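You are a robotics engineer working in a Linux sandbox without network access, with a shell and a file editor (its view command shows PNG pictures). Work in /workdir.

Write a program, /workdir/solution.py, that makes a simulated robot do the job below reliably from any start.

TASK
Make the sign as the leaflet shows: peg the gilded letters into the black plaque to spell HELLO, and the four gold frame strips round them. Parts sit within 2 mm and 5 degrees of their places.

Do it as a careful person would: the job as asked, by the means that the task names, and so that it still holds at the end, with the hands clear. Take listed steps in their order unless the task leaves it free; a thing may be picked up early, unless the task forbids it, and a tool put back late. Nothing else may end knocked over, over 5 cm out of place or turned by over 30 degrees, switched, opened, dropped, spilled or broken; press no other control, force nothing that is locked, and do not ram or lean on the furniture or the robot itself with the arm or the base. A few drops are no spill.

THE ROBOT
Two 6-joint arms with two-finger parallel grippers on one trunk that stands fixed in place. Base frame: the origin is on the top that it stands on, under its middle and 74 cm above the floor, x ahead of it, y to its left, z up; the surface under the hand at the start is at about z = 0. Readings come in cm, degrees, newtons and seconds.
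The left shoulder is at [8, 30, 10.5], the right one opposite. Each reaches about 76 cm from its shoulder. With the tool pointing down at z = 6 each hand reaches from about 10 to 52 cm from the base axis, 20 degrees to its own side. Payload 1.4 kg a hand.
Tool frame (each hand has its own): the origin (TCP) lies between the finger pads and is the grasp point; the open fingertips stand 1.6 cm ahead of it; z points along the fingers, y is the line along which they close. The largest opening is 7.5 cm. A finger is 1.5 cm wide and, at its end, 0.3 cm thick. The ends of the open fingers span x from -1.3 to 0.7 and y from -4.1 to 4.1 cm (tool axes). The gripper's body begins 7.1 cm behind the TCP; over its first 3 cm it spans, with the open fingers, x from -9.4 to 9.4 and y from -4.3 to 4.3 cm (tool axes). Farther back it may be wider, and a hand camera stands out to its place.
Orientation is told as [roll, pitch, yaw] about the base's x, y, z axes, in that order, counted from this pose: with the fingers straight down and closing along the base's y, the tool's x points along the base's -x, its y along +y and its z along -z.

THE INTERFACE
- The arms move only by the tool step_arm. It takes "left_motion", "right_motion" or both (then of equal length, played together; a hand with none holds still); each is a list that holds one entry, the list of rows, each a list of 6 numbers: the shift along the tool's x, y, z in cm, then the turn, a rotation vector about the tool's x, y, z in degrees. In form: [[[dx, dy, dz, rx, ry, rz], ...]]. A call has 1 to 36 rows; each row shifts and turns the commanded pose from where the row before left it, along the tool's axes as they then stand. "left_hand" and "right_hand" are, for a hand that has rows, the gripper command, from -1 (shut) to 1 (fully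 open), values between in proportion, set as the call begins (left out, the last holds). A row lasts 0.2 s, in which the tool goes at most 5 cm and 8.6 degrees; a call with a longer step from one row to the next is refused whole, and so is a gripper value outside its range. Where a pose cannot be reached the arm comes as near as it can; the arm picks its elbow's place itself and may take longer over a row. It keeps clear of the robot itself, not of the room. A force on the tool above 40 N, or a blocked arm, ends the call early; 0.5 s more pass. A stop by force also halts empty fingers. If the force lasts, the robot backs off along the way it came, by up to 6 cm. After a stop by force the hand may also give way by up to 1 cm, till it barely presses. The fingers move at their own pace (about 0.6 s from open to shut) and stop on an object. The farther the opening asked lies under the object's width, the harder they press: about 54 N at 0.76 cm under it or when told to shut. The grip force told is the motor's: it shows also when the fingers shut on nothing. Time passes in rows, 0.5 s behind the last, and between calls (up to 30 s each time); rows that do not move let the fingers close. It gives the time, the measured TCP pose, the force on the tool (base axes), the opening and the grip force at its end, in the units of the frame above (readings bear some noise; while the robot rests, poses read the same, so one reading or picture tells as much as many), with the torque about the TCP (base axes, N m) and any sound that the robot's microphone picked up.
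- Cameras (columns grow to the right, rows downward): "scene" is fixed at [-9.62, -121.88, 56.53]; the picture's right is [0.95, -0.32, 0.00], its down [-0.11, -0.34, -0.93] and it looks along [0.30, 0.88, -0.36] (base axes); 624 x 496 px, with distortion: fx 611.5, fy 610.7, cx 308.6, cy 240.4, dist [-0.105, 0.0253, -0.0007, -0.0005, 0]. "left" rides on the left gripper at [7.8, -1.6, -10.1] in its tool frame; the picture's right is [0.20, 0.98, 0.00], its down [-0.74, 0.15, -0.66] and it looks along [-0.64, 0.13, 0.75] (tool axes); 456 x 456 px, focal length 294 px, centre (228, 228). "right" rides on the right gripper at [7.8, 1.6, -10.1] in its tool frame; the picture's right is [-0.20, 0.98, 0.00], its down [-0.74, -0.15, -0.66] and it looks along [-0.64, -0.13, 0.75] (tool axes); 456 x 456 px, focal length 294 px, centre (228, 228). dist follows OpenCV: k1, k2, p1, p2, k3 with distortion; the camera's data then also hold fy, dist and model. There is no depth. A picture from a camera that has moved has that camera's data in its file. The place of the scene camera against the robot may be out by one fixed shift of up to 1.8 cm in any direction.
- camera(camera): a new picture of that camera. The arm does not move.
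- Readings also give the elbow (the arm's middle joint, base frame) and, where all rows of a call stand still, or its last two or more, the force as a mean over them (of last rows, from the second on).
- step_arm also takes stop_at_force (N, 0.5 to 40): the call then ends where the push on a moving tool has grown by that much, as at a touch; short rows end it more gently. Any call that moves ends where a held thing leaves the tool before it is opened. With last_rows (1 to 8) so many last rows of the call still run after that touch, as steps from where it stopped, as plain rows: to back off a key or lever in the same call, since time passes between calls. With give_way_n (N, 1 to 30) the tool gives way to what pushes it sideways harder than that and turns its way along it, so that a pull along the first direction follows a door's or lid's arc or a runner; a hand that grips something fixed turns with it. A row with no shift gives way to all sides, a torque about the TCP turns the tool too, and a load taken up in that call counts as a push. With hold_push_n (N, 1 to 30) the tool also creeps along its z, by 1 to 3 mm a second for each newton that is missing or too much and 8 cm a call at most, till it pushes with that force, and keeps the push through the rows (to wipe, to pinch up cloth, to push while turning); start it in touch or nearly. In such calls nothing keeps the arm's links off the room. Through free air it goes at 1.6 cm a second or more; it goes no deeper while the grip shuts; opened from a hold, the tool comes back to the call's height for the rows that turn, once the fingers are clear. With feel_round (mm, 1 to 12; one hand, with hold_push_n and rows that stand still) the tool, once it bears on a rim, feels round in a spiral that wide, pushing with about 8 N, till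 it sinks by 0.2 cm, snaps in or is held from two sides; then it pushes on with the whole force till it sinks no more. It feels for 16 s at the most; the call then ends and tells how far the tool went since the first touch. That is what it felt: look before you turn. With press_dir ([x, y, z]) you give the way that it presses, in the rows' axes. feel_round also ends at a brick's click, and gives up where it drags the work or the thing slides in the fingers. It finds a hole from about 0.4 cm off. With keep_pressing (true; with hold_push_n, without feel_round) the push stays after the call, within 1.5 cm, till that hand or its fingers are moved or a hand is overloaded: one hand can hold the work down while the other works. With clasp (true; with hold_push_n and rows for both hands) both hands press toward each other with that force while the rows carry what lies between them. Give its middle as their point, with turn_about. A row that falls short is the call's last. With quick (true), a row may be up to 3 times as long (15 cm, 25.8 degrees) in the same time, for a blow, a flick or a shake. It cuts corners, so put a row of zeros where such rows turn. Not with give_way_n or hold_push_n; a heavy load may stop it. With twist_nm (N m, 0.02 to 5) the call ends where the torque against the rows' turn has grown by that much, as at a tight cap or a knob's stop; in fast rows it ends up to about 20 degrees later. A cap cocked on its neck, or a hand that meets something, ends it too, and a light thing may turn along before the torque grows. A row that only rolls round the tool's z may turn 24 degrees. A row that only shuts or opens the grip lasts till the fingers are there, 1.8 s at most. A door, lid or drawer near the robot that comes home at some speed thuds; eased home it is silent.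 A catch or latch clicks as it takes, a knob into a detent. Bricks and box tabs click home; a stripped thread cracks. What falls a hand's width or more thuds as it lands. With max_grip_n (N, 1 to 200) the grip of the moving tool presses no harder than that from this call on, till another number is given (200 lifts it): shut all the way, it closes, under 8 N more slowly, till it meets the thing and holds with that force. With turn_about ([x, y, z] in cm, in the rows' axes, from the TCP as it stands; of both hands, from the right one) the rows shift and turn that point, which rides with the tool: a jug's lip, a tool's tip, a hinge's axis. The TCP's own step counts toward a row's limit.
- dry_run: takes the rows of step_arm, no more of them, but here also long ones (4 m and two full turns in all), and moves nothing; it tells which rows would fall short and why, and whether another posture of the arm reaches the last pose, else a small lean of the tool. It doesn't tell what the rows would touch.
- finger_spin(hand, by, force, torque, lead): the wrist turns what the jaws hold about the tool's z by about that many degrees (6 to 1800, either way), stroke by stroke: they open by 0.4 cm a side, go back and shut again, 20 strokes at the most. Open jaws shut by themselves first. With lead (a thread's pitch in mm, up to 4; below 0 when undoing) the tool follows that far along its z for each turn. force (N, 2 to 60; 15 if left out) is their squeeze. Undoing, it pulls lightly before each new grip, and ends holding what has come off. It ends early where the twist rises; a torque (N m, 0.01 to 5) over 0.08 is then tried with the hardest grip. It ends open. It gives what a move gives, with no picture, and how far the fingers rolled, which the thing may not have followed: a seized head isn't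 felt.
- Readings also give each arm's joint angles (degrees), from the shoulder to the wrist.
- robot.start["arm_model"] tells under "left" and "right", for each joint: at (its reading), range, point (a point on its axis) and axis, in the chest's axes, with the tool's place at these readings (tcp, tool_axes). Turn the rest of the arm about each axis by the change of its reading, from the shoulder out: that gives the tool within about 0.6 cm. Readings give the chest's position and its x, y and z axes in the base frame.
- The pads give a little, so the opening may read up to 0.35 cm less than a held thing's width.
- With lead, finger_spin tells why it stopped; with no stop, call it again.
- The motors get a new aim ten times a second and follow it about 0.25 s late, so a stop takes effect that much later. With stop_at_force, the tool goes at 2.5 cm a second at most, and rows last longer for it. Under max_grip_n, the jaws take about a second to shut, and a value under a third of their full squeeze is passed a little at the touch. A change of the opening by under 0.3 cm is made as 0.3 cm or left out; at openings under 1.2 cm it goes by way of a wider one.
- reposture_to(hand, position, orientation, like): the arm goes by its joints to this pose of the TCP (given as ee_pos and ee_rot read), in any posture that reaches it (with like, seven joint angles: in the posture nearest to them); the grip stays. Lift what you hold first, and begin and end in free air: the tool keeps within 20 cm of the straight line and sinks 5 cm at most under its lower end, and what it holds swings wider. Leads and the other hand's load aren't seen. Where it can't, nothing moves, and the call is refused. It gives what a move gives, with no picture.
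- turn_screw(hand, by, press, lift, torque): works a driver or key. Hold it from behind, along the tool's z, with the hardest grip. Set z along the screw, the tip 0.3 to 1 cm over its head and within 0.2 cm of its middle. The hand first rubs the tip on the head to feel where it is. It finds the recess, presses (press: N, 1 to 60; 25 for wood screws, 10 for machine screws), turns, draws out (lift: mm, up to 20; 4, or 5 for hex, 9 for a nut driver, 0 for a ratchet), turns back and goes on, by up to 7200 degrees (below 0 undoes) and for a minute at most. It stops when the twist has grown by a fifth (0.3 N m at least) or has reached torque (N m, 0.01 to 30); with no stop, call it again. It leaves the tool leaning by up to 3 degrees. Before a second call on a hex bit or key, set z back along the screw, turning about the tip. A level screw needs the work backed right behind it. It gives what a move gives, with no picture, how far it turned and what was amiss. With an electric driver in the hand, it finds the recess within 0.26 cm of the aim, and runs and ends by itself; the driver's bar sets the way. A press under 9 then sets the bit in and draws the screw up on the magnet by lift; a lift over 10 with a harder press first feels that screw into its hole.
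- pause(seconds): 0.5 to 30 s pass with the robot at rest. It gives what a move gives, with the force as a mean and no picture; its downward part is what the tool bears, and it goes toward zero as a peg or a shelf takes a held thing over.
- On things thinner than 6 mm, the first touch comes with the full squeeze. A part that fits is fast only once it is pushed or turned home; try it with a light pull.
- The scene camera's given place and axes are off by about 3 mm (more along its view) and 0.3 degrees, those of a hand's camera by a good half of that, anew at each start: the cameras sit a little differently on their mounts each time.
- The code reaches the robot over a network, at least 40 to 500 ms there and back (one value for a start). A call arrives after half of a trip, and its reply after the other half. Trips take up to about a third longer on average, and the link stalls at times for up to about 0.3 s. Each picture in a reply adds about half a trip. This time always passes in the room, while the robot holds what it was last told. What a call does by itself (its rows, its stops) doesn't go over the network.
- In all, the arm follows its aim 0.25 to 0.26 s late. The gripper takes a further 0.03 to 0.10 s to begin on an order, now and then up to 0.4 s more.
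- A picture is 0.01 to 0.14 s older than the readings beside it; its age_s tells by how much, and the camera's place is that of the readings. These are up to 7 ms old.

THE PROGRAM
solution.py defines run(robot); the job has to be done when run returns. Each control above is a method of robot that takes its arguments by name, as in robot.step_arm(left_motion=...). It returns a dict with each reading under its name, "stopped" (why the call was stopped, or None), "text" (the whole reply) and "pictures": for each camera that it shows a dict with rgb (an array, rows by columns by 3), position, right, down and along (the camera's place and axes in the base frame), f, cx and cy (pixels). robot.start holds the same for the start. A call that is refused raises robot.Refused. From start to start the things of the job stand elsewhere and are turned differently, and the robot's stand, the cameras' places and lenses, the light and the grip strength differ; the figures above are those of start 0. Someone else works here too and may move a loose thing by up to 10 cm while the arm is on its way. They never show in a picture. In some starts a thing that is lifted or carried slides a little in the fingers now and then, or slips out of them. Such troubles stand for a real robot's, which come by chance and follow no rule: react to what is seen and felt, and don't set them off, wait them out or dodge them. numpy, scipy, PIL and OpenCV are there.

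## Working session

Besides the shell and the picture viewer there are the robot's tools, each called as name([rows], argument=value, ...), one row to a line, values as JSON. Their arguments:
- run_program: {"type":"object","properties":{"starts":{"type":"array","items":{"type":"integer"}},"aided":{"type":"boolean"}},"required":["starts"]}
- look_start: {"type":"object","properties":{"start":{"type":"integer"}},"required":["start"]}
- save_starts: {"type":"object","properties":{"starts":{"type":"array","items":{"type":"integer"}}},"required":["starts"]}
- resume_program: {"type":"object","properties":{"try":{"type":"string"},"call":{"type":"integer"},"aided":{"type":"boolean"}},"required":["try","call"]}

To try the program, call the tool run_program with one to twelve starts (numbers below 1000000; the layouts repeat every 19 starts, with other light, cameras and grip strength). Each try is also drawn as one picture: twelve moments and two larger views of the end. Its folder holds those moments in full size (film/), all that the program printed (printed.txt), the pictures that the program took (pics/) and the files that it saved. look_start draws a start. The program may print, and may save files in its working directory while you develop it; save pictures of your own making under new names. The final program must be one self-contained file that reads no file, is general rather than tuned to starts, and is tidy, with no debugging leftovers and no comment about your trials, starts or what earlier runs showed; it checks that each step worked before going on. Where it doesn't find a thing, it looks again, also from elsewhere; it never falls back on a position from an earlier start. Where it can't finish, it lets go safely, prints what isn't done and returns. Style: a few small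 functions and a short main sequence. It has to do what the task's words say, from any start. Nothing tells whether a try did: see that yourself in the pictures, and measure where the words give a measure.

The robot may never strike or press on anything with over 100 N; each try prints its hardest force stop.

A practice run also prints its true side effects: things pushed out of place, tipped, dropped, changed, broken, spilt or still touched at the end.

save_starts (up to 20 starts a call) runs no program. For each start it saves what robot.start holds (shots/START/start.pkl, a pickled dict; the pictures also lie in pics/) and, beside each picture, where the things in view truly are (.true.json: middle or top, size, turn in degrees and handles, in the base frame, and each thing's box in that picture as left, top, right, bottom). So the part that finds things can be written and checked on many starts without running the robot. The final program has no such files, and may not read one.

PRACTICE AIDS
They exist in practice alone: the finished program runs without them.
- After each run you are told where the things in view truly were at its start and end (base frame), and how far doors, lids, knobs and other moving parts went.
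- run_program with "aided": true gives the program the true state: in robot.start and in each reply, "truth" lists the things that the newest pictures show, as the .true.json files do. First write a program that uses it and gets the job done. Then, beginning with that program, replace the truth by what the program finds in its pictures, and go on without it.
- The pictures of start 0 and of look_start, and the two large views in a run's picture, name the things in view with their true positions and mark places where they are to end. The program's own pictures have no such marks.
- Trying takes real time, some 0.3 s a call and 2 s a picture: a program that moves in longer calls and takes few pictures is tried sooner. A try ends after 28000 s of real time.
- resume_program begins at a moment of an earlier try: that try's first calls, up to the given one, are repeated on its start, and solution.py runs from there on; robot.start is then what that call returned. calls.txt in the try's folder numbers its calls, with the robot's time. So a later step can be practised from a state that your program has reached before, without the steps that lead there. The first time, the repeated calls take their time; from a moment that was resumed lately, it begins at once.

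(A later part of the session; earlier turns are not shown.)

```bash
cd /workdir && ls && wc -l src/*.py && cat src/j_handle.py
```

```text
__pycache__
dev
pics
runs
shots
solution.py
src
src_ctx2
src_ctx3
src_ctx4
src_ctx5
src_ctx7
start0
v
  112 src/a_geometry.py
  186 src/b_shapes.py
  112 src/c_arm.py
  233 src/d_vision.py
  155 src/e_robot.py
  181 src/f_room.py
  118 src/g_calibration.py
  210 src/h_survey.py
  150 src/i_plan.py
  298 src/j_handle.py
  126 src/k_main.py
 1881 total
# ---------------------------------------------------------------------------------------- handling


def go_to(cell, arm, tool):
    """Brings the tool over the parts and down to a pose near them."""
    park(cell, cell.other(arm))
    travel(cell, arm, overhead(arm, tool))
    arm.sweep([arm.joints_for(tool)])


def let_go(arm, width):
    arm.load = None
    arm.open_to(width)
    withdraw(arm, -STANDOFF * arm.tool()[:3, 2])


def sight_part(cell, arm, part, T):
    """The pose of a part that is expected near T, by a picture from where the hand is."""
    view, giver = cell.view_of(arm.look(), part), cell.other(arm)
    view = giver.masked(view, part) if giver.load else view
    slack = (0.2, 0.2, 0.2, 0.3, 0.3, 0.3) if giver.load else (0.15, 0.15, 0.02, 0.2, 0.2, 1.5)
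    if part.shape.colour != "gold":
        slack = (0.15, 0.15, 0.1, 1, 1, 1.5)
    fit = fit_pose(part.shape, T, [view], slack=slack)
    log('sight', untwist(shift(-T[:3, 3]) @ fit.pose @ pose(T[:3, :3].T)), fit.clarity.round(2), round(fit.showing, 2)); snap('sight', view, part.shape, fit.pose)  # DEV
    if not sure(fit) and not giver.load:
        raise Setback(f"the {part.name} is not where it was")
    return fit.pose if sure(fit) else T


def grasp(cell, hold, part):
    """Closes in on the part by sight and grips it."""
    arm, T = hold.arm, part.pose
    try:
        for back in (STANDOFF, 2.3):
            arm.glide(arm.attainable(T @ hold.tool @ shift(-back * Z)))
            T = sight_part(cell, arm, part, T)
        goal = T @ hold.tool
        if arm.glide(goal, 0.7, stop_at_force=18) or arm.settle(goal):
            short = -(inv(goal) @ arm.tool())[2, 3]
            if short > 0.5:
                raise Setback("the fingers met something")
            goal = goal @ shift(-(short + 0.2) * Z)
            arm.settle(goal)
        arm.open_to(0)
        log('gripped', hold.width, arm.width, arm.squeeze, untwist(inv(goal) @ arm.tool()), arm.force)  # DEV
        if abs(arm.width + 0.1 - hold.width) > 0.4:
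            raise Setback(f"the fingers missed the {part.name}")
    except Setback:
        let_go(arm, hold.width + GRIP_ROOM)
        raise
    arm.load, part.in_hand, part.width = part, inv(goal) @ T, arm.width
    part.pose = arm.tool() @ part.in_hand


def check_hold(cell, arm, views=None):
    """Measures how the part sits in the fingers, where it may have slid."""
    part, frame = arm.load, arm.tool() @ shift(Z)
    if arm.width < part.width - 0.6:
        arm.load = None
        raise Setback(f"the {part.name} slipped out of the fingers")
    views = views or [cell.view_of(arm.look(), part)]
    edge_on = part.shape.colour == "gold" and len(views) == 1
    slack = (0.1, 0.05, 0.02, 0.1, 0.3, 1) if edge_on else (0.3, 0.05, 0.15, 0.3, 2, 1)
    starts = part.pose @ shift(np.outer([0, -0.9, 0.9] if len(views) > 1 else [0], X))
    fits = [fit_pose(part.shape, T, views, (4, 3) + FINE, frame, slack, 0.2) for T in starts]
    if not sure(fits[0], 0.1 * (not edge_on)):
        moves = RANDOM.normal(0, 1, (2000, 6)) * (0.2 if edge_on else 0.7, 0, 0.3, 0, 70 / part.shape.length, 0)
        poses = frame @ twist(moves) @ inv(frame) @ part.pose
        scores = rough_scores(part.shape, poses, views, [view.votes(part.shape.colour) for view in views])
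        fits += [fit_pose(part.shape, T, views, WIDE, frame, slack, 0.2) for T in poses[np.argsort(-scores)[:6]]]
    fit = max(fits, key=lambda fit: fit.clarity + 0.2 * fit.showing + 0.015 * (fit is fits[0]))
    log('  in hand', untwist(inv(frame) @ fit.pose @ inv(part.pose) @ frame), fit.clarity.round(2), round(fit.showing, 2)); [snap(f'hand{k}', v, part.shape, fit.pose) for k, v in enumerate(views)]  # DEV
    if not sure(fit):
        put_down(cell, arm)
        raise Setback(f"it is not clear how the {part.name} sits in the fingers")
    part.pose, part.in_hand = fit.pose, inv(arm.tool()) @ fit.pose


def pick(cell, hold, part):
    arm = hold.arm
    arm.open_to(hold.width + GRIP_ROOM)
    go_to(cell, arm, arm.attainable(part.pose @ hold.tool @ shift(-STANDOFF * Z)))
    grasp(cell, hold, part)
    part.seat = None
    rise(cell, arm)
    check_hold(cell, arm)


def hand_over(cell, giving, taking, T):
    giver, taker, part = giving.arm, taking.arm, giving.arm.load
    park(cell, taker)
    travel(cell, giver, giver.joints_for(T @ giving.tool))
    check_hold(cell, giver)
    if hands_gap(giving._replace(tool=inv(part.in_hand)), taking) < 0.25:
        return
    taker.open_to(taking.width + GRIP_ROOM)
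    travel(cell, taker, taker.joints_for(part.pose @ taking.tool @ shift(-STANDOFF * Z)))
    grasp(cell, taking, part)
    let_go(giver, giving.width + GRIP_ROOM)
    park(cell, giver)
    check_hold(cell, taker)


def put_down(cell, arm, taking=None):
    """Lays what the hand holds on a free spot of the table, as flat as can be and within reach of the taking hold."""
    part = arm.load
    skin = apply(part.in_hand, part.shape.skin[::2])
    load = np.vstack([skin, hand_points(arm.side, OPEN, 3)])
    leans = grid(span(-40, 40, 5), span(-55, 55, 5), [0])
    turns = rot(leans) @ FINGERS_DOWN
    depths = -(turns[:, 2] @ load.T).min(1)
    best = np.argmin(depths + turns[:, 2] @ at(part.in_hand, part.shape.middle) + norm(leans, axis=1) / 150)
    places = grid(span(14, 50, 2), arm.side * span(-8, 52, 4), [depths[best] + 1.5])
    tools = pose(rot(np.c_[0:360:20] * Z) @ turns[best], places[:, None]).reshape(-1, 4, 4)
    margins = joint_margin(solve_joints(arm.side, tools))
    if taking:
        margins = np.minimum(margins, joint_margin(solve_joints(taking.arm.side, tools @ part.in_hand @ taking.tool)))
    tools, margins = tools[margins > 6], margins[margins > 6]
    costs = norm(at(tools @ part.in_hand, part.shape.middle) - 19 * X, axis=1) + 30 / (margins - 5)
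    for tool in tools[np.argsort(costs)]:
        points = apply(tool, load)
        if (boxes_distance(apply(tool, skin) - 1.5 * Z, cell.board, BOARD).min() > 2
                and cell.ground_distance(points - 1.4 * Z).min() > 0 and cell.tall_distance(points).min() > 3
                and all(other.distance(points - Z).min() > 2 for other in cell.parts if other is not part)
                and cell.air_gap(arm, arm.joints_for(tool[None]), alone=True, headroom=-3)[0] > 2):
            go_to(cell, arm, tool)
            arm.glide(over(tool, -1.8), 0.3, stop_at_force=8)
            log('  laid', untwist(part.pose), arm.force)  # DEV
            return let_go(arm, part.width + GRIP_ROOM)
    raise Setback("there is no free spot on the table")


# ----------------------------------------------------------------------------------------- pegging

HOVER = PEG_LENGTH + 0.3


def fit_plaque(cell, view, part, guess, reach):
    """Fits the plaque to a view, by its edges, its holes and the other parts in it."""
    shape = sign_shape([other for other in cell.parts if other is not part])
    view, guess = view.without(part.hulls() if part else [], 4), level(guess)
    frame = shift(view.on_level(view.centre - (0, 100), PLAQUE_TOP))
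    guess = best_shift(shape, guess, view, grid(*[span(-reach, reach, 0.07)] * 2, [0]))
    fit = fit_pose(shape, guess, [view], FINE, frame, (0.2, 0.2, 0.06, 0.2, 0.2, 0.5))  # DEV
    log('  sign', untwist(inv(frame) @ fit.pose @ inv(cell.plaque) @ frame), fit.clarity.round(2), round(fit.evidence), reach); snap('sign', view, shape, fit.pose, frame[:3, 3] if part is None else at(part.pose, 0 * Z)); return fit  # DEV
    return fit_pose(shape, guess, [view], FINE, frame, (0.2, 0.2, 0.06, 0.2, 0.2, 0.5))


def anchor(cell, view, part, guess, reach=0.7):
    """The plaque's pose as this view has it."""
    fit = fit_plaque(cell, view, part, guess, reach)
    if fit.clarity < 0.3:
        raise Setback("the plaque is not where it was")
    return fit.pose


def anchored(cell, view, part=None):
    """The view, with its camera placed so that the plaque shows where it is known to be."""
    view.camera = cell.plaque @ inv(anchor(cell, view, part, cell.plaque)) @ view.camera
    return view


def peg_misses(part, seat):
    """How far each peg of a part is from where that pose has it, along the pose's axes."""
    return apply(inv(seat) @ part.pose, part.shape.pegs) - part.shape.pegs


def post_helper(cell, arm, seat):
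    """Has the other arm watch a strip's seat from the side; returns the plaque's pose as that arm has it."""
    part = arm.load
    rows = apply(cell.plaque @ over(seat, 1), sections(part.shape))
    with contextlib.suppress(Setback):
        view = look_at(cell, min(rows, key=lambda row: row[0, 1] * arm.side), [], [cell.other(arm)])
        return anchor(cell, view, part, cell.plaque, 0.3)


def sight_work(cell, arm, plaque, helper):
    """Measures the held part over the plaque, from the side too if the other arm helps; returns the plaque's pose."""
    part, other, views = arm.load, cell.other(arm), [arm.look()]
    plaque = anchor(cell, views[0], part, plaque)
    if helper is not None:
        other.read(arm.reply)
        side = other.look()
        stayed, moved = (fit_plaque(cell, side.without(arm.hulls()), part, helper, reach) for reach in (0, 0.35))
        side.camera = plaque @ inv((moved if moved.clarity > stayed.clarity + 0.04 else stayed).pose) @ side.camera
        views.append(arm.masked(side, part))
    check_hold(cell, arm, [cell.view_of(view, part) for view in views])
    return plaque


def line_up(cell, arm, seat, plaque, helper):
    """Steers the part by sight to just over its holes; returns the plaque's pose as the arm has it."""
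    part, aim = arm.load, plaque
    outward = 0.35 * (part.name == "short strip") * (plaque @ seat)[:3, 1]
    for tolerance in (0.08, 0.1, 0.12, 0.15):
        arm.ease_down(aim @ over(seat, HOVER) @ inv(part.in_hand), outward)
        plaque = sight_work(cell, arm, aim, helper)
        aim, misses = between(aim, plaque, 2)[0], peg_misses(part, plaque @ over(seat, HOVER))
        log('line up', misses.ravel(), arm.force)  # DEV
        if norm(misses * (1, 1, 0.3), axis=1).max() < tolerance:
            break
    return plaque


def jog(arm, home):
    """Loosens the grip on a strip, nudges it inward and outward so that its pegs drop in, and grips it again."""
    part, local = arm.load, inv(home) @ arm.tool()
    tool = home @ shift((0, -at(local, Z)[1], 0.55 - apply(local, finger_points(arm.width))[:, 2].min())) @ local
    guess = between(part.pose, home, 2)[0]
    arm.open_to(part.width + 0.1 + RELEASE_ROOM)
    for swing in (-0.65, 0.55, 0):
        arm.glide(shift(swing * home[:3, 1]) @ tool, 0.12)
    arm.open_to(0)
    part.pose, part.in_hand = guess, inv(arm.tool()) @ guess


def sink(cell, arm, seat, plaque, helper):
    """Lowers the pegs into their holes, helping them where they just miss; returns whether they are in."""
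    part = arm.load
    arm.glide(over(arm.tool(), -0.2 - peg_misses(part, plaque @ seat)[:, 2].mean()), 0.3, stop_at_force=10)
    for attempt in range(3):
        if helper is not None:
            plaque = sight_work(cell, arm, plaque, helper)
        heights = peg_misses(part, plaque @ seat)[:, 2]
        log('  at', peg_misses(part, plaque @ seat).ravel(), arm.force)  # DEV
        jogged = attempt > 0 and helper is not None
        sunk = heights.max() < (0.5 if jogged else 0.35)
        if sunk or attempt == 2 or jogged and heights.min() > 0.58:
            return sunk
        if helper is not None:
            jog(arm, plaque @ seat)
        else:
            arm.play([arm.command], hold_push_n=8, feel_round=4, press_dir=(-arm.tool()[2, :3]).tolist())


def pegged(cell, part):
    """Whether a peg of the part seems to be in a hole."""
    tips = apply(inv(cell.plaque) @ part.pose, part.shape.pegs)
    return (norm(tips[:, None] - HOLES + 0.5 * Z, axis=2) < 0.7).any()


def unpeg(cell, arm):
    """Lifts the held part off the plaque. If its pegs jam and take the plaque along, it is put back and let go."""
    part, start, engaged = arm.load, arm.tool(), pegged(cell, arm.load)
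    arm.glide(over(start, 2), 0.5)
    if engaged and fit_plaque(cell, arm.look(), part, cell.plaque, 0.7).clarity < 0.3:
        arm.glide(start, 0.3, stop_at_force=15)
        let_go(arm, part.width + GRIP_ROOM)
        raise Setback(f"the plaque comes up with the {part.name}")


def peg_in(cell, arm, seat):
    """Pegs the held part into its seat, pushes it home and lets go. The other arm watches a strip from the side."""
    part = arm.load
    go_to(cell, arm, cell.plaque @ over(seat, 2 * HOVER) @ inv(part.in_hand))
    helper = post_helper(cell, arm, seat) if part.shape.colour == "gold" else None
    plaque = cell.plaque
    for _ in range(3):
        plaque = line_up(cell, arm, seat, sight_work(cell, arm, plaque, helper), helper)
        if sink(cell, arm, seat, plaque, helper):
            park(cell, cell.other(arm))
            arm.glide(over(arm.tool(), -0.8), 0.2, stop_at_force=15)
            log('  pushed', peg_misses(part, plaque @ seat).ravel(), arm.force)  # DEV
            arm.play([arm.joints])
            part.pose = cell.plaque @ seat
            return let_go(arm, part.width + 0.1 + RELEASE_ROOM)
        unpeg(cell, arm)
    park(cell, cell.other(arm))
    raise Setback(f"the pegs of the {part.name} do not find their holes")


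def is_home(cell, part, seat, views):
    """Whether the views show the part flat on the plaque, pegs in their holes: neither raised nor upside down."""
    def fit_from(T, slack=(0.01, 0.01, 0.1, 0.05, 1, 0.05)):
        return fit_pose(part.shape, seat @ T, views, (3,) + FINE, seat, slack, 0.1)

    seat, views = cell.plaque @ seat, [cell.view_of(view, part) for view in views]
    home = fit_from(pose())
    fits = home, fit_from(shift(0.4 * Z)), fit_from(shift(PEG_LENGTH * Z), (0.2, 0.2, 0.1, 2, 2, 2))
    raised = [fit for fit in fits if apply(inv(seat) @ fit.pose, part.shape.pegs)[:, 2].max() > 0.28 - PEG_LENGTH]
    flipped = [fit_from(pose(rot(180 * axis), THICK * Z)) for axis in (X, Y)]
    log('seated', part.name, *[f'{(apply(inv(seat) @ fit.pose, part.shape.pegs) - part.shape.pegs)[:, 2]} {fit.clarity:.2f} {fit.showing:.2f};' for fit in fits], 'flip', round((home.evidence - max(fit.evidence for fit in flipped)) / len(views), 1))  # DEV
    [snap(f'seated{k}', v, part.shape, home.pose) for k, v in enumerate(views)]  # DEV
    return (sure(home, 0.1) and all(fit.clarity < home.clarity for fit in raised)
            and all(fit.evidence < home.evidence for fit in flipped))


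def check_seated(cell, part, seat, views, arms):
    """Adds views from the side to those of a part that has been pegged in, and gives it its seat if it is home."""
    part.seat = None
    for _ in range(2):
        for row in apply(cell.plaque @ seat, sections(part.shape)):
            views = views + [anchored(cell, look_at(cell, row, views, arms), part)]
        if is_home(cell, part, seat, views):
            part.seat = seat
            return
    raise Setback(f"the {part.name} is not home")
```

```bash
cd /workdir && cat src/d_vision.py src/e_robot.py src/k_main.py
```

```text
# ------------------------------------------------------------------------------------------ vision


def ramp(value, low, high):
    return np.clip((value - low) / (high - low), 0, 1).astype(np.float32)


def colour_ratios(rgb):
    """log(red / green) and log(green / blue) of each pixel."""
    return -np.diff(np.log(cv2.GaussianBlur(rgb.astype(np.float32), (0, 0), 0.8) + 8), axis=2)


def white_point(rgb):
    """The colour ratios of the grey table and walls."""
    ratios = colour_ratios(rgb)
    grey = (np.abs(ratios) < (0.17, 0.27)).all(2) & (rgb[..., 1] > 70) & (rgb.max(2) < 250)
    return np.median(ratios[grey], 0)


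def lookup(image, pixels):
    """The image's values at an array of pixel positions."""
    where = pixels.reshape(-1, pixels.shape[-2], 2).astype(np.float32)
    values = cv2.remap(image, where, None, cv2.INTER_LINEAR, borderMode=cv2.BORDER_REPLICATE)
    return values.reshape(pixels.shape[:-1] + image.shape[2:])


class View:
    """A hand-camera picture, with where its camera stood and what each pixel looks like."""

    def __init__(self, picture, camera, tool, width, white):
        self.rgb, self.camera, self.tool = picture["rgb"], camera, tool
        self.focal, self.centre = picture["f"], np.array([picture["cx"], picture["cy"]]) - 0.5
        self.image = self.rgb.astype(np.float32)
        red, yellow = np.moveaxis(colour_ratios(self.rgb) - white, 2, 0)
        gilt = yellow - 1.5 * red
        self.maps = {"magenta": ramp(red - yellow, 0.25, 0.75) * ramp(red, 0.1, 0.2),
                     "gold": ramp(gilt, 0.12, 0.3) * ramp(yellow, 0.25, 0.4),
                     "peg": ramp(red, 0.1, 0.2) * ramp(-gilt, -0.04, 0.04) * ramp(yellow - red, -0.45, -0.2),
                     "black": ramp(-red, -0.12, -0.04) * ramp(-self.image[..., 1], -115, -85)}
        self.glare = ramp(self.image.min(2), 215, 235) * ramp(self.image.max(2), 245, 252)
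        self.free = np.zeros(self.rgb.shape[:2], np.float32)
        self.free[3:335, 3:-3] = 1
        self.paint(self.free, apply(tool, finger_hulls(width)), 0, 3)

    def votes(self, colour):
        """What each pixel says for or against a part of that colour; glare says little."""
        return (np.maximum(self.maps[colour], 0.3 * self.glare) - 0.4) * self.free

    def project(self, points):
        local = (np.asarray(points, float) - self.camera[:3, 3]) @ self.camera[:3, :3]
        return local[..., :2] / np.maximum(local[..., 2:], 0.5) * self.focal + self.centre

    def rays(self, pixels):
        flat = (np.asarray(pixels, float) - self.centre) / self.focal
        return unit(np.concatenate([flat, np.ones_like(flat[..., :1])], -1)) @ self.camera[:3, :3].T

    def on_level(self, pixels, height):
        """Where the pixels' rays meet a level plane."""
        rays = self.rays(pixels)
        return self.camera[:3, 3] + rays * (height - self.camera[2, 3]) / np.minimum(rays[..., 2:], -0.05)

    def paint(self, image, hulls, value, margin=0):
        """Fills the outline of each convex set of points, as far as it lies ahead of the camera."""
        for hull in hulls:
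            depths = (hull - self.camera[:3, 3]) @ self.camera[:3, 2] - 1
            ahead, behind = depths > 0, depths <= 0
            shares = depths[ahead, None] / (depths[ahead, None] - depths[behind])
            cuts = hull[ahead, None] + shares[..., None] * (hull[behind] - hull[ahead, None])
            hull = np.vstack([hull[ahead], cuts.reshape(-1, 3)])
            if len(hull):
                outline = cv2.convexHull(np.round(self.project(hull) * 16).astype(np.int32))
                cv2.fillConvexPoly(image, outline, value, cv2.LINE_8, 4)
                if margin:
                    cv2.polylines(image, [outline], True, value, 2 * margin, cv2.LINE_8, 4)
        return image

    def without(self, hulls, margin=3):
        """The same view with these convex things masked out."""
        view = copy.copy(self)
        view.free = self.paint(self.free.copy(), hulls, 0, margin)
        return view


def visible_edges(shape, T, view):
    """Edge samples in sight: place, pixel, pixel normal, and the step in the part's colour across them."""
    point, tangent, left, right = np.moveaxis(shape.edges, 1, 0)
    eye = at(inv(T), view.camera[:3, 3])
    sight = unit(eye - point)
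    facing = np.stack([(left * sight).sum(1), (right * sight).sum(1)], 1)
    creased = (left * right).sum(1) < 0.8
    keep = (facing.max(1) > 0) & (creased | (facing.min(1) < 0)) & (np.abs((tangent * sight).sum(1)) < 0.97)
    for prism in shape.body + shape.dowels:
        keep &= ~prism.hides(point, eye)
    place = apply(T, point)
    pixel = view.project(place)
    keep &= lookup(view.free, pixel) > 0.99
    along = unit(view.project(apply(T, point + 0.01 * tangent)) - pixel)
    step = np.diff(ramp(facing, 0.05, 0.3), axis=1)[:, 0] * (point[:, 2] > -1e-6)
    return place[keep], pixel[keep], (along[:, ::-1] * (-1, 1))[keep], step[keep]


def edge_offsets(view, colour, pixel, normal, step, spread):
    """How far off along its normal each edge shows, how clearly, and how the brightness steps across it.

    A wide spread searches the part's colour map, a narrow one the picture itself.
    """
    offsets = np.arange(-np.ceil(2.5 * spread) - 1.5, np.ceil(2.5 * spread) + 2, 1.0 if spread > 2 else 0.5)
    line = pixel[:, None] + offsets[:, None] * normal[:, None]
    beside = (normal[:, ::-1] * (-1, 1))[:, None]
    if spread > 2:
        strength = np.maximum(np.gradient(lookup(view.maps[colour], line), axis=1) * step[:, None], 0) * 3
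        contrast = 0 * strength
    else:
        profile = np.mean([lookup(view.image, line + k * beside) for k in (-1.5, 0, 1.5)], 0)
        change, both = profile[:, 3:] - profile[:, :-3], profile[:, 3:] + profile[:, :-3]
        strength = np.maximum(norm(change, axis=2) - 3, 0) / (25 + 0.25 * profile.mean((1, 2))[:, None])
        contrast = (change ** 3 / (both + 10)).sum(2) / ((change ** 2).sum(2) + 1)
        offsets, line = offsets[1:-2] + 0.25, line[:, 1:-2]
    strength = strength * lookup(view.free, line)
    padded = np.pad(strength, ((0, 0), (1, 1)), constant_values=np.inf)
    peaks = (strength > padded[:, :-2]) & (strength >= padded[:, 2:])
    merit = np.where(peaks, np.tanh(strength), 0) * np.exp(-0.5 * (offsets / spread) ** 2)
    rows, best = np.arange(len(pixel)), np.clip(merit.argmax(1), 1, len(offsets) - 2)
    before, top, after = (strength[rows, best + k] for k in (-1, 0, 1))
    fraction = np.clip(0.5 * (after - before) / np.maximum(2 * top - before - after, 1e-6), -0.5, 0.5)
    return offsets[best] + fraction * (offsets[1] - offsets[0]), merit.max(1), contrast[rows, best]


SWELL = 1.2  # Blur makes the bright side of an edge swell by this many pixels times the contrast.
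FINE, WIDE = (2, 2, 1.5, 1.2, 1, 1), (6, 4, 3, 2, 1.5, 1.2, 1, 1)
Fit = collections.namedtuple("Fit", "pose clarity evidence showing")


def fit_pose(shape, T, views, spreads=WIDE, frame=None, slack=(3, 3, 3, 40, 40, 40), drift=1):
    """Moves a model onto its edges in the views, each of which may be off by `drift` pixels against the others.

    `slack` is how far the pose may be expected to be off, along and about the axes of `frame`.
    """
    frame = shift(at(T, shape.middle)) if frame is None else frame
    start, views, total = T, [copy.copy(view) for view in views], np.zeros(6 + 2 * len(views))
    prior = np.diag(np.r_[slack, [drift if len(views) > 1 else 1e-3] * 2 * len(views)] ** -2.0)
    for spread in spreads:
        matrix, vector, merits = prior.copy(), -prior @ total, [np.zeros(1)]
        for k, view in enumerate(views):
            place, pixel, normal, step = visible_edges(shape, T, view)
            if len(place) < 6:
                continue
            offset, merit, contrast = edge_offsets(view, shape.colour, pixel, normal, step, spread)
            offset = offset + SWELL * contrast
            moved = apply(frame @ twist(np.eye(6) * 1e-3) @ inv(frame), place)
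            slope = np.zeros((len(total), len(place)))
            slope[:6], slope[6 + 2 * k:8 + 2 * k] = ((view.project(moved) - pixel) * normal).sum(2) * 1e3, normal.T
            weighted = slope * merit / spread ** 2
            matrix, vector = matrix + weighted @ slope.T, vector + weighted @ offset
            merits.append(merit)
        change = np.linalg.solve(matrix, vector)
        total = np.r_[untwist(twist(change[:6]) @ twist(total[:6])), total[6:] + change[6:]]
        T = frame @ twist(total[:6]) @ inv(frame) @ start
        for view, pixels in zip(views, change[6:].reshape(-1, 2)):
            view.centre = view.centre + pixels
    merits, (agreement, showing) = np.concatenate(merits), colour_match(shape, T, views)
    return Fit(T, merits.mean(), (merits - 0.25).sum() / 10 + agreement, showing)


def best_shift(shape, T, view, shifts):
    """The pose, shifted so that the model's edges lie on the strongest edges of the picture."""
    place, _, normal, _ = visible_edges(shape, T, view)
    if len(place) == 0:
        return T
    pixels = view.project(place + shifts[:, None])
    steps = norm(lookup(view.image, pixels + normal) - lookup(view.image, pixels - normal), axis=2)
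    return shift(shifts[np.tanh(steps / 30).sum(1).argmax()]) @ T


def sure(fit, margin=0):
    """Whether to trust a fit. Gilding mirrors other colours and shade dulls edges, so either cue may be weak."""
    clear = fit.clarity > 0.3 + margin and 2 * fit.clarity + fit.showing > 1.15 + 3 * margin
    return clear or fit.clarity > 0.17 + margin / 2 and fit.showing > 0.95


def colour_match(shape, T, views):
    """How far the colours bear a pose out, in square cm, and the share of the body that shows its colour."""
    score = seen = expected = 0.0
    for view in views:
        body, pegs = ([apply(T, prism.corners) for prism in prisms] for prisms in (shape.body, shape.dowels))
        eye = at(inv(T), view.camera[:3, 3])
        labels = np.zeros(view.free.shape, np.uint8)
        for hulls, label in [(pegs, 2), (body, 1)][::1 if eye[2] > 0 else -1]:
            view.paint(labels, hulls, label)
        labels[view.free < 1] = 0
        own = view.votes(shape.colour)[labels == 1]
        wood = np.minimum(view.maps["peg"][labels == 2], 1 - view.maps[shape.colour][labels == 2])
        score += (own.sum() + 2 * (wood - 0.5).sum()) * (norm(eye - shape.middle) / view.focal) ** 2
        seen, expected = seen + (own + 0.4).sum(), expected + (1 - 0.5 * view.glare[labels == 1]).sum()
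    return score, seen / max(expected, 150)


def rough_scores(shape, poses, views, maps):
    """For many poses at once, the votes of the pixels that the part would cover."""
    total = 0
    for view, votes in zip(views, maps):
        local = (inv(view.camera) @ poses).astype(np.float32)
        x, y, z = np.moveaxis(local[:, :3, :3] @ shape.patches.T + local[:, :3, 3:], 1, 0)
        facing = np.maximum(unit(inv(local)[:, :3, 3]).astype(np.float32) @ shape.areas.T, 0)
        pixels = np.stack([x, y], -1) * (view.focal / np.maximum(z[..., None], 0.5)) + view.centre.astype(np.float32)
        total = total + (lookup(votes, pixels) * facing).sum(1)
    return total


def search(shape, poses, views, keep, axes):
    """The best few unlike poses that trial and error makes of these, turning them about the given axes."""
    maps = [cv2.GaussianBlur(view.votes(shape.colour), (0, 0), 2) for view in views]
    spread = np.r_[0.3, 0.3, 0.3, np.multiply(axes, 45 / shape.length)]
    for count, step in ((12, 1), (6, 0.7), (3, 0.5), (2, 0.35), (2, 0.25), (1, 0)):
        poses = poses[np.argsort(-rough_scores(shape, poses, views, maps))[:60 * keep]]
        poses = poses[unlike(shape, poses, count * keep)]
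        moves = RANDOM.normal(0, step, (len(poses), 24, 6)) * spread
        moves[:, 0] = 0
        if step:
            poses = (poses[:, None] @ twist(moves)).reshape(-1, 4, 4)
    return poses


def unlike(shape, poses, count):
    """The places in the list of the first poses that are not turned much like an earlier one."""
    chosen, fresh = [], np.ones(len(poses), bool)
    while fresh.any() and len(chosen) < count:
        chosen.append(fresh.argmax())
        for twin in shape.twins:
            fresh &= (poses[:, :3, :3] * (poses[chosen[-1]] @ twin)[:3, :3]).sum((1, 2)) < 2.75
    return chosen


# ------------------------------------------------------------------------------------------- robot

FRICTION = np.array([0.06, 0.15, 0.14, 0.45, 0.6, 0.57])
# How far an arm may differ from its drawing: base pose, joint zeros, sag per N m and camera mount.
DOUBT = np.repeat([0.7, 0.5, 2, 0.5, 0.15, 0.3, 0.2], [3, 3, 6, 4, 2, 1, 3])


def between(start, goal, count):
    """Poses along the straight way from one pose to another, without the first."""
    parts = np.arange(1, count + 1)[:, None] / count
    return pose(start[:3, :3] @ rot(parts * rotvec(inv(start) @ goal)), start[:3, 3] + parts * (goal - start)[:3, 3])


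class Arm:
    """One arm: what its motors read, where that truly puts the hand, and its moves."""

    def __init__(self, robot, name, side):
        self.robot, self.name, self.side = robot, name, side
        self.errors, self.load = np.zeros(len(DOUBT)), None
        self.read(robot.start)
        self.command = self.joints
        picture = robot.start["pictures"][name]
        axes = np.transpose([picture[key] for key in ("right", "down", "along")])
        self.mount = inv(self.tool()) @ pose(rot(rotvec(axes)), picture["position"])
        self.white = white_point(picture["rgb"])

    def read(self, reply):
        turn = Rotation.from_euler("xyz", reply[self.name + "_ee_rot"], degrees=True).as_matrix()
        self.joints = solve_joints(self.side, pose(turn @ FINGERS_DOWN, reply[self.name + "_ee_pos"]))
        self.reply, self.width = reply, reply[self.name + "_grip_width"]
        self.force, self.squeeze = np.array(reply[self.name + "_force"]), reply[self.name + "_grasp_force"]  # DEV
        if self.load:
            self.load.pose = self.tool() @ self.load.in_hand

    def slack(self, q):
        return self.errors[6:12] + joint_loads(q) * np.r_[0, self.errors[12:16], 0]

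    def tool(self, q=None):
        """The tool's true pose at these joint readings, or at the present ones."""
        q = self.joints if q is None else q
        return twist(self.errors[:6]) @ link_frames(self.side, q + self.slack(q))[-1]

    def camera(self):
        """The camera's true pose in the tool's frame."""
        return self.mount @ twist(self.errors[16:])

    def joints_for(self, T):
        """The joint readings at which the tool truly has this pose."""
        q = solve_joints(self.side, inv(twist(self.errors[:6])) @ T)
        return q - self.slack(q - self.slack(q))

    def attainable(self, T):
        """The pose, with the fingers leaning outward as far as the wrist's limit demands."""
        across = unit(np.cross(T[:3, 3] - (6, 30 * self.side, 0), Z))
        leaned = pose(rot(np.c_[0:30] * across) @ T[:3, :3], T[:3, 3])
        return leaned[np.argmax(joint_margin(self.joints_for(leaned)) > 0.5)]

    def look(self):
        picture, tool = self.robot.camera(camera=self.name)["pictures"][self.name], self.tool()
        return View(picture, tool @ self.camera(), tool, self.width, self.white)

    def play(self, path, **options):
        """Commands a row for each joint position; returns why the move was cut short, if it was.

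        Rows are relative, so the command is kept track of, and corrected by where free moves end.
        """
        tools, expected = link_frames(self.side, np.vstack([self.command, path]))[-1], self.joints
        rows = untwist(inv(tools[:-1]) @ tools[1:])
        for k in range(0, len(rows), 36):
            try:
                reply = self.robot.step_arm(**{self.name + "_motion": [rows[k:k + 36].tolist()]}, **options)
            except self.robot.Refused as refusal:
                raise Setback(str(refusal)) from refusal
            self.read(reply)
            if reply["stopped"] or "hold_push_n" in options:
                self.command = self.joints
                return reply["stopped"]
        for q in path:
            expected = np.clip(expected, q - FRICTION, q + FRICTION)
        error = 0 * expected if options else self.joints - expected
        self.command = path[-1] + error - 0.5 * np.clip(error, -FRICTION, FRICTION)

    def sweep(self, corners):
        """Moves through joint positions, at a pace that suits the load."""
        corners = np.vstack([self.command] + corners)
        fine = np.vstack([np.linspace(a, b, 100, endpoint=False) for a, b in zip(corners, corners[1:])] + [corners[-1]])
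        tools = link_frames(self.side, fine)[-1]
        steps = untwist(inv(tools[:-1]) @ tools[1:])
        rows = np.max([norm(steps[:, :3], axis=1) / 4, norm(steps[:, 3:], axis=1) / 7.5,
                       np.abs(np.diff(fine, axis=0)).max(1) / 9], 0) * (1.3 if self.load else 1)
        clock = np.r_[0, np.cumsum(rows)]
        count = int(clock[-1]) + 2
        ticks = np.r_[np.arange(count - 1) + 0.5, count - 1, count - 1] * clock[-1] / (count - 1)
        return self.play(np.transpose([np.interp(ticks, clock, column) for column in fine.T]))

    def glide(self, goal, step=1.0, **options):
        """Moves the tool in a straight line, leading each joint by its friction."""
        gap = untwist(inv(self.tool()) @ goal)
        count = int(max(norm(gap[:3]), norm(gap[3:]) / 4) / step) + 1
        path = self.joints_for(between(self.tool(), goal, count))
        leads = [self.command - self.joints]
        for change in np.diff(np.vstack([self.joints, path]), axis=0):
            way = np.sign(change)
            lead = way * np.clip(way * leads[-1], 0.8 * FRICTION, FRICTION + 0.6)
            leads.append(np.where(np.abs(change) > 0.06 / count, lead, leads[-1]))
        return self.play((path + leads[1:])[np.r_[:count, -1]], **options)

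    def ease_down(self, goal, aside):
        """Comes down on a pose, each joint arriving from the same side every time so that its play is taken up."""
        offsets = [aside + 0.9 * Z] * 3 + [aside + 0.5 * Z, aside / 2 + 0.2 * Z, 0 * Z, 0 * Z]
        path = self.joints_for(shift(offsets) @ goal)
        way = np.where(path[-1] - path[0] > -0.1, 1, -1)
        return self.play(path + way * FRICTION * np.c_[[0, -3, 0, 1, 1, 1, 1]])

    def settle(self, goal):
        """Nudges the tool until it is at the goal; returns why a nudge was cut short, if one was."""
        for _ in range(6):
            if norm(apply(self.tool() - goal, [0 * X, 3 * X, 3 * Y]), axis=1).max() < 0.15:
                break
            if stopped := self.glide(goal):
                return stopped

    def open_to(self, width):
        self.play([self.command], **{self.name + "_hand": float(np.clip(2 * width / OPEN - 1, -1, 1))})

    def points(self, width=None):
        """Points on the hand and on what it holds, in the tool's frame."""
        points = hand_points(self.side, round(width or self.width, 1), 3)
        return np.vstack([points, apply(self.load.in_hand, self.load.shape.skin[::3])]) if self.load else points

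    def hulls(self):
        """The corners of the convex pieces of the hand."""
        boxes = [grid(*np.transpose(box)) for box in hand_boxes(self.side)]
        return [apply(self.tool(), hull) for hull in [*boxes, *finger_hulls(self.width)]]

    def masked(self, view, part):
        """Another camera's view, without the places at which this hand hides the part."""
        points = apply(part.pose, np.vstack([part.shape.skin, part.shape.patches]))
        lines = points[:, None] + unit(view.camera[:3, 3] - points)[:, None] * np.c_[0:14:0.35]
        local = apply(inv(self.tool()), lines)
        hidden = (np.minimum(finger_distance(local, self.width), body_distance(local, self.side)) < 0.1).any(1)
        return view.without(points[hidden, None] + grid(*[[-0.25, 0.25]] * 3), 2)

    def distance(self, points):
        """How far points are from this arm and what it holds."""
        frame = inv(self.tool())
        local = apply(frame, points.reshape(-1, 3)).astype(np.float32)
        centres, radii = arm_balls(self.side, self.joints + self.errors[6:12])
        gaps = [norm(local - ball, axis=1) - radius for ball, radius in zip(np.float32(apply(frame, centres)), radii)]
        gaps += [body_distance(local, self.side), finger_distance(local, self.width)]
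        if self.load:
            gaps.append(self.load.shape.distance(apply(inv(self.load.in_hand), local)))
        return np.min(gaps, 0).reshape(points.shape[:-1])


# --------------------------------------------------------------------------------------------- job

PATIENCE = 6
# Besides setbacks: what the arithmetic may raise on pictures that show nothing of what is expected.
TROUBLES = (Setback, ValueError, IndexError, cv2.error)


def loose(cell, name):
    return [part for part in cell.parts if part.name == name and part.seat is None]


def open_seats(cell):
    taken = [part.seat[:3, 3] for part in cell.parts if part.seat is not None]
    return [(name, seat) for name, seat in SEATS if all(norm(seat[:3, 3] - place) > 1 for place in taken)]


def holder(cell):
    return next((arm for arm in cell.arms if arm.load), None)


def fetch(cell, name, seat):
    """Picks up the loose part of that name that is best to use, leaving its twin a way to the other seat."""
    for _ in range(2):
        if cell.missing():
            survey(cell)
    parts, options = loose(cell, name), []
    later = [other for kind, other in open_seats(cell)[1:] if kind == name]
    for part in parts:
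        way = plan_pick(cell, part, seat)
        rest = [plan_pick(cell, twin, other).cost for twin in parts if twin is not part for other in later]
        in_the_way = PLAQUE.distance(apply(inv(cell.plaque), apply(part.pose, part.shape.skin)) * (1, 1, 0)).min() <= 0
        options += [(way.cost + min(sum(rest), 100) - 200 * in_the_way, way.hold, part)] if way.hold else []
    if not options:
        cell.in_work = None
        raise Setback(f"no {name} is in sight and in reach")
    _, hold, cell.in_work = min(options, key=lambda option: option[0])
    log('chosen', name, hold.arm.name, round(_, 1), untwist(hold.tool), hold.width, 'part', untwist(cell.in_work.pose))  # DEV
    pick(cell, hold, cell.in_work)


def install(cell, name, seat):
    """Takes a part of that name to the seat, from hand to hand if need be, pegs it in and checks it."""
    for _ in range(6):
        if holder(cell) is None:
            fetch(cell, name, seat)
        arm, part = holder(cell), cell.in_work
        way = plan(cell, part, seat, [Hold(arm, inv(part.in_hand), part.width + 0.1, 0)])
        if way.seat is not None:
            checkpoint(cell, 'peg')  # DEV
            peg_in(cell, arm, way.seat)
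            return check_seated(cell, part, way.seat, [anchored(cell, arm.look(), part)], [arm, cell.other(arm)])
        if way.meeting is not None:
            log('handover', way.taking.arm.name, untwist(way.taking.tool), way.taking.width, untwist(way.meeting), hands_gap(way.hold, way.taking))  # DEV
            checkpoint(cell, 'hand')  # DEV
            hand_over(cell, way.hold, way.taking, way.meeting)
        else:
            checkpoint(cell, 'relay')  # DEV
            put_down(cell, arm, way.taking)
            regroup(cell)
    raise Setback(f"there is no way to the seat with the {name}")


def check_sign(cell):
    """Looks over the finished sign, and more closely at any part that may have come out again."""
    views = []
    for x in (-10, 10, 0):
        views.append(anchored(cell, look_at(cell, apply(cell.plaque, grid([x - 5, x + 5], [-4, 4], [0])), views)))
    for part in cell.parts:
        if part.seat is not None and not is_home(cell, part, part.seat, views):
            cell.in_work = part
            check_seated(cell, part, part.seat, views[-1:], None)


def regroup(cell):
    """Gets the hands clear and, unless one still holds the part in work, looks for it."""
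    for arm in sorted(cell.arms, key=lambda arm: -arm.tool()[2, 3]):
        arm.play([arm.command])
        if arm.load and arm.width < arm.load.width - 0.6:
            arm.load = None
        if arm.load:
            rise(cell, arm)
        else:
            park(cell, arm)
    if holder(cell) is None:
        middle = cell.in_work and cell.in_work.pose[:2, 3]
        cell.forget(lambda part: middle is None or norm(part.pose[:2, 3] - middle) < 12)
        if middle is not None:
            survey(cell, middle, 14)


def make_sign(cell):
    """Does whatever is left to do."""
    if cell.board is None:
        calibrate(cell)
        checkpoint(cell, 'calibrated')  # DEV
    while open_seats(cell):
        checkpoint(cell, open_seats(cell)[0][0])  # DEV
        install(cell, *open_seats(cell)[0])
    checkpoint(cell, 'done')  # DEV
    check_sign(cell)


def stand_clear(cell):
    for arm in cell.arms:
        with contextlib.suppress(*TROUBLES):
            if arm.load:
                put_down(cell, arm)
        with contextlib.suppress(*TROUBLES):
            park(cell, arm)


def run(robot):
    cell, finished = Cell(robot), False
    while not finished and cell.patience_used() < PATIENCE and cell.setbacks.total() < 3 * PATIENCE:
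        try:
            if cell.setbacks:
                regroup(cell)
            make_sign(cell)
            finished = True
        except TROUBLES as setback:
            log('SETBACK', setback, '' if isinstance(setback, Setback) else traceback.format_exc()); print(_T[1], end=' ')  # DEV
            print("Setback:", setback)
            cell.setbacks[len(SEATS) - len(open_seats(cell))] += 1
    stand_clear(cell)
    left = [f"pegging in the {name}" for name, _ in open_seats(cell)] + ["the last check of the sign"]
    print("The sign is made." if finished else "Not done: " + ", ".join(left))
```

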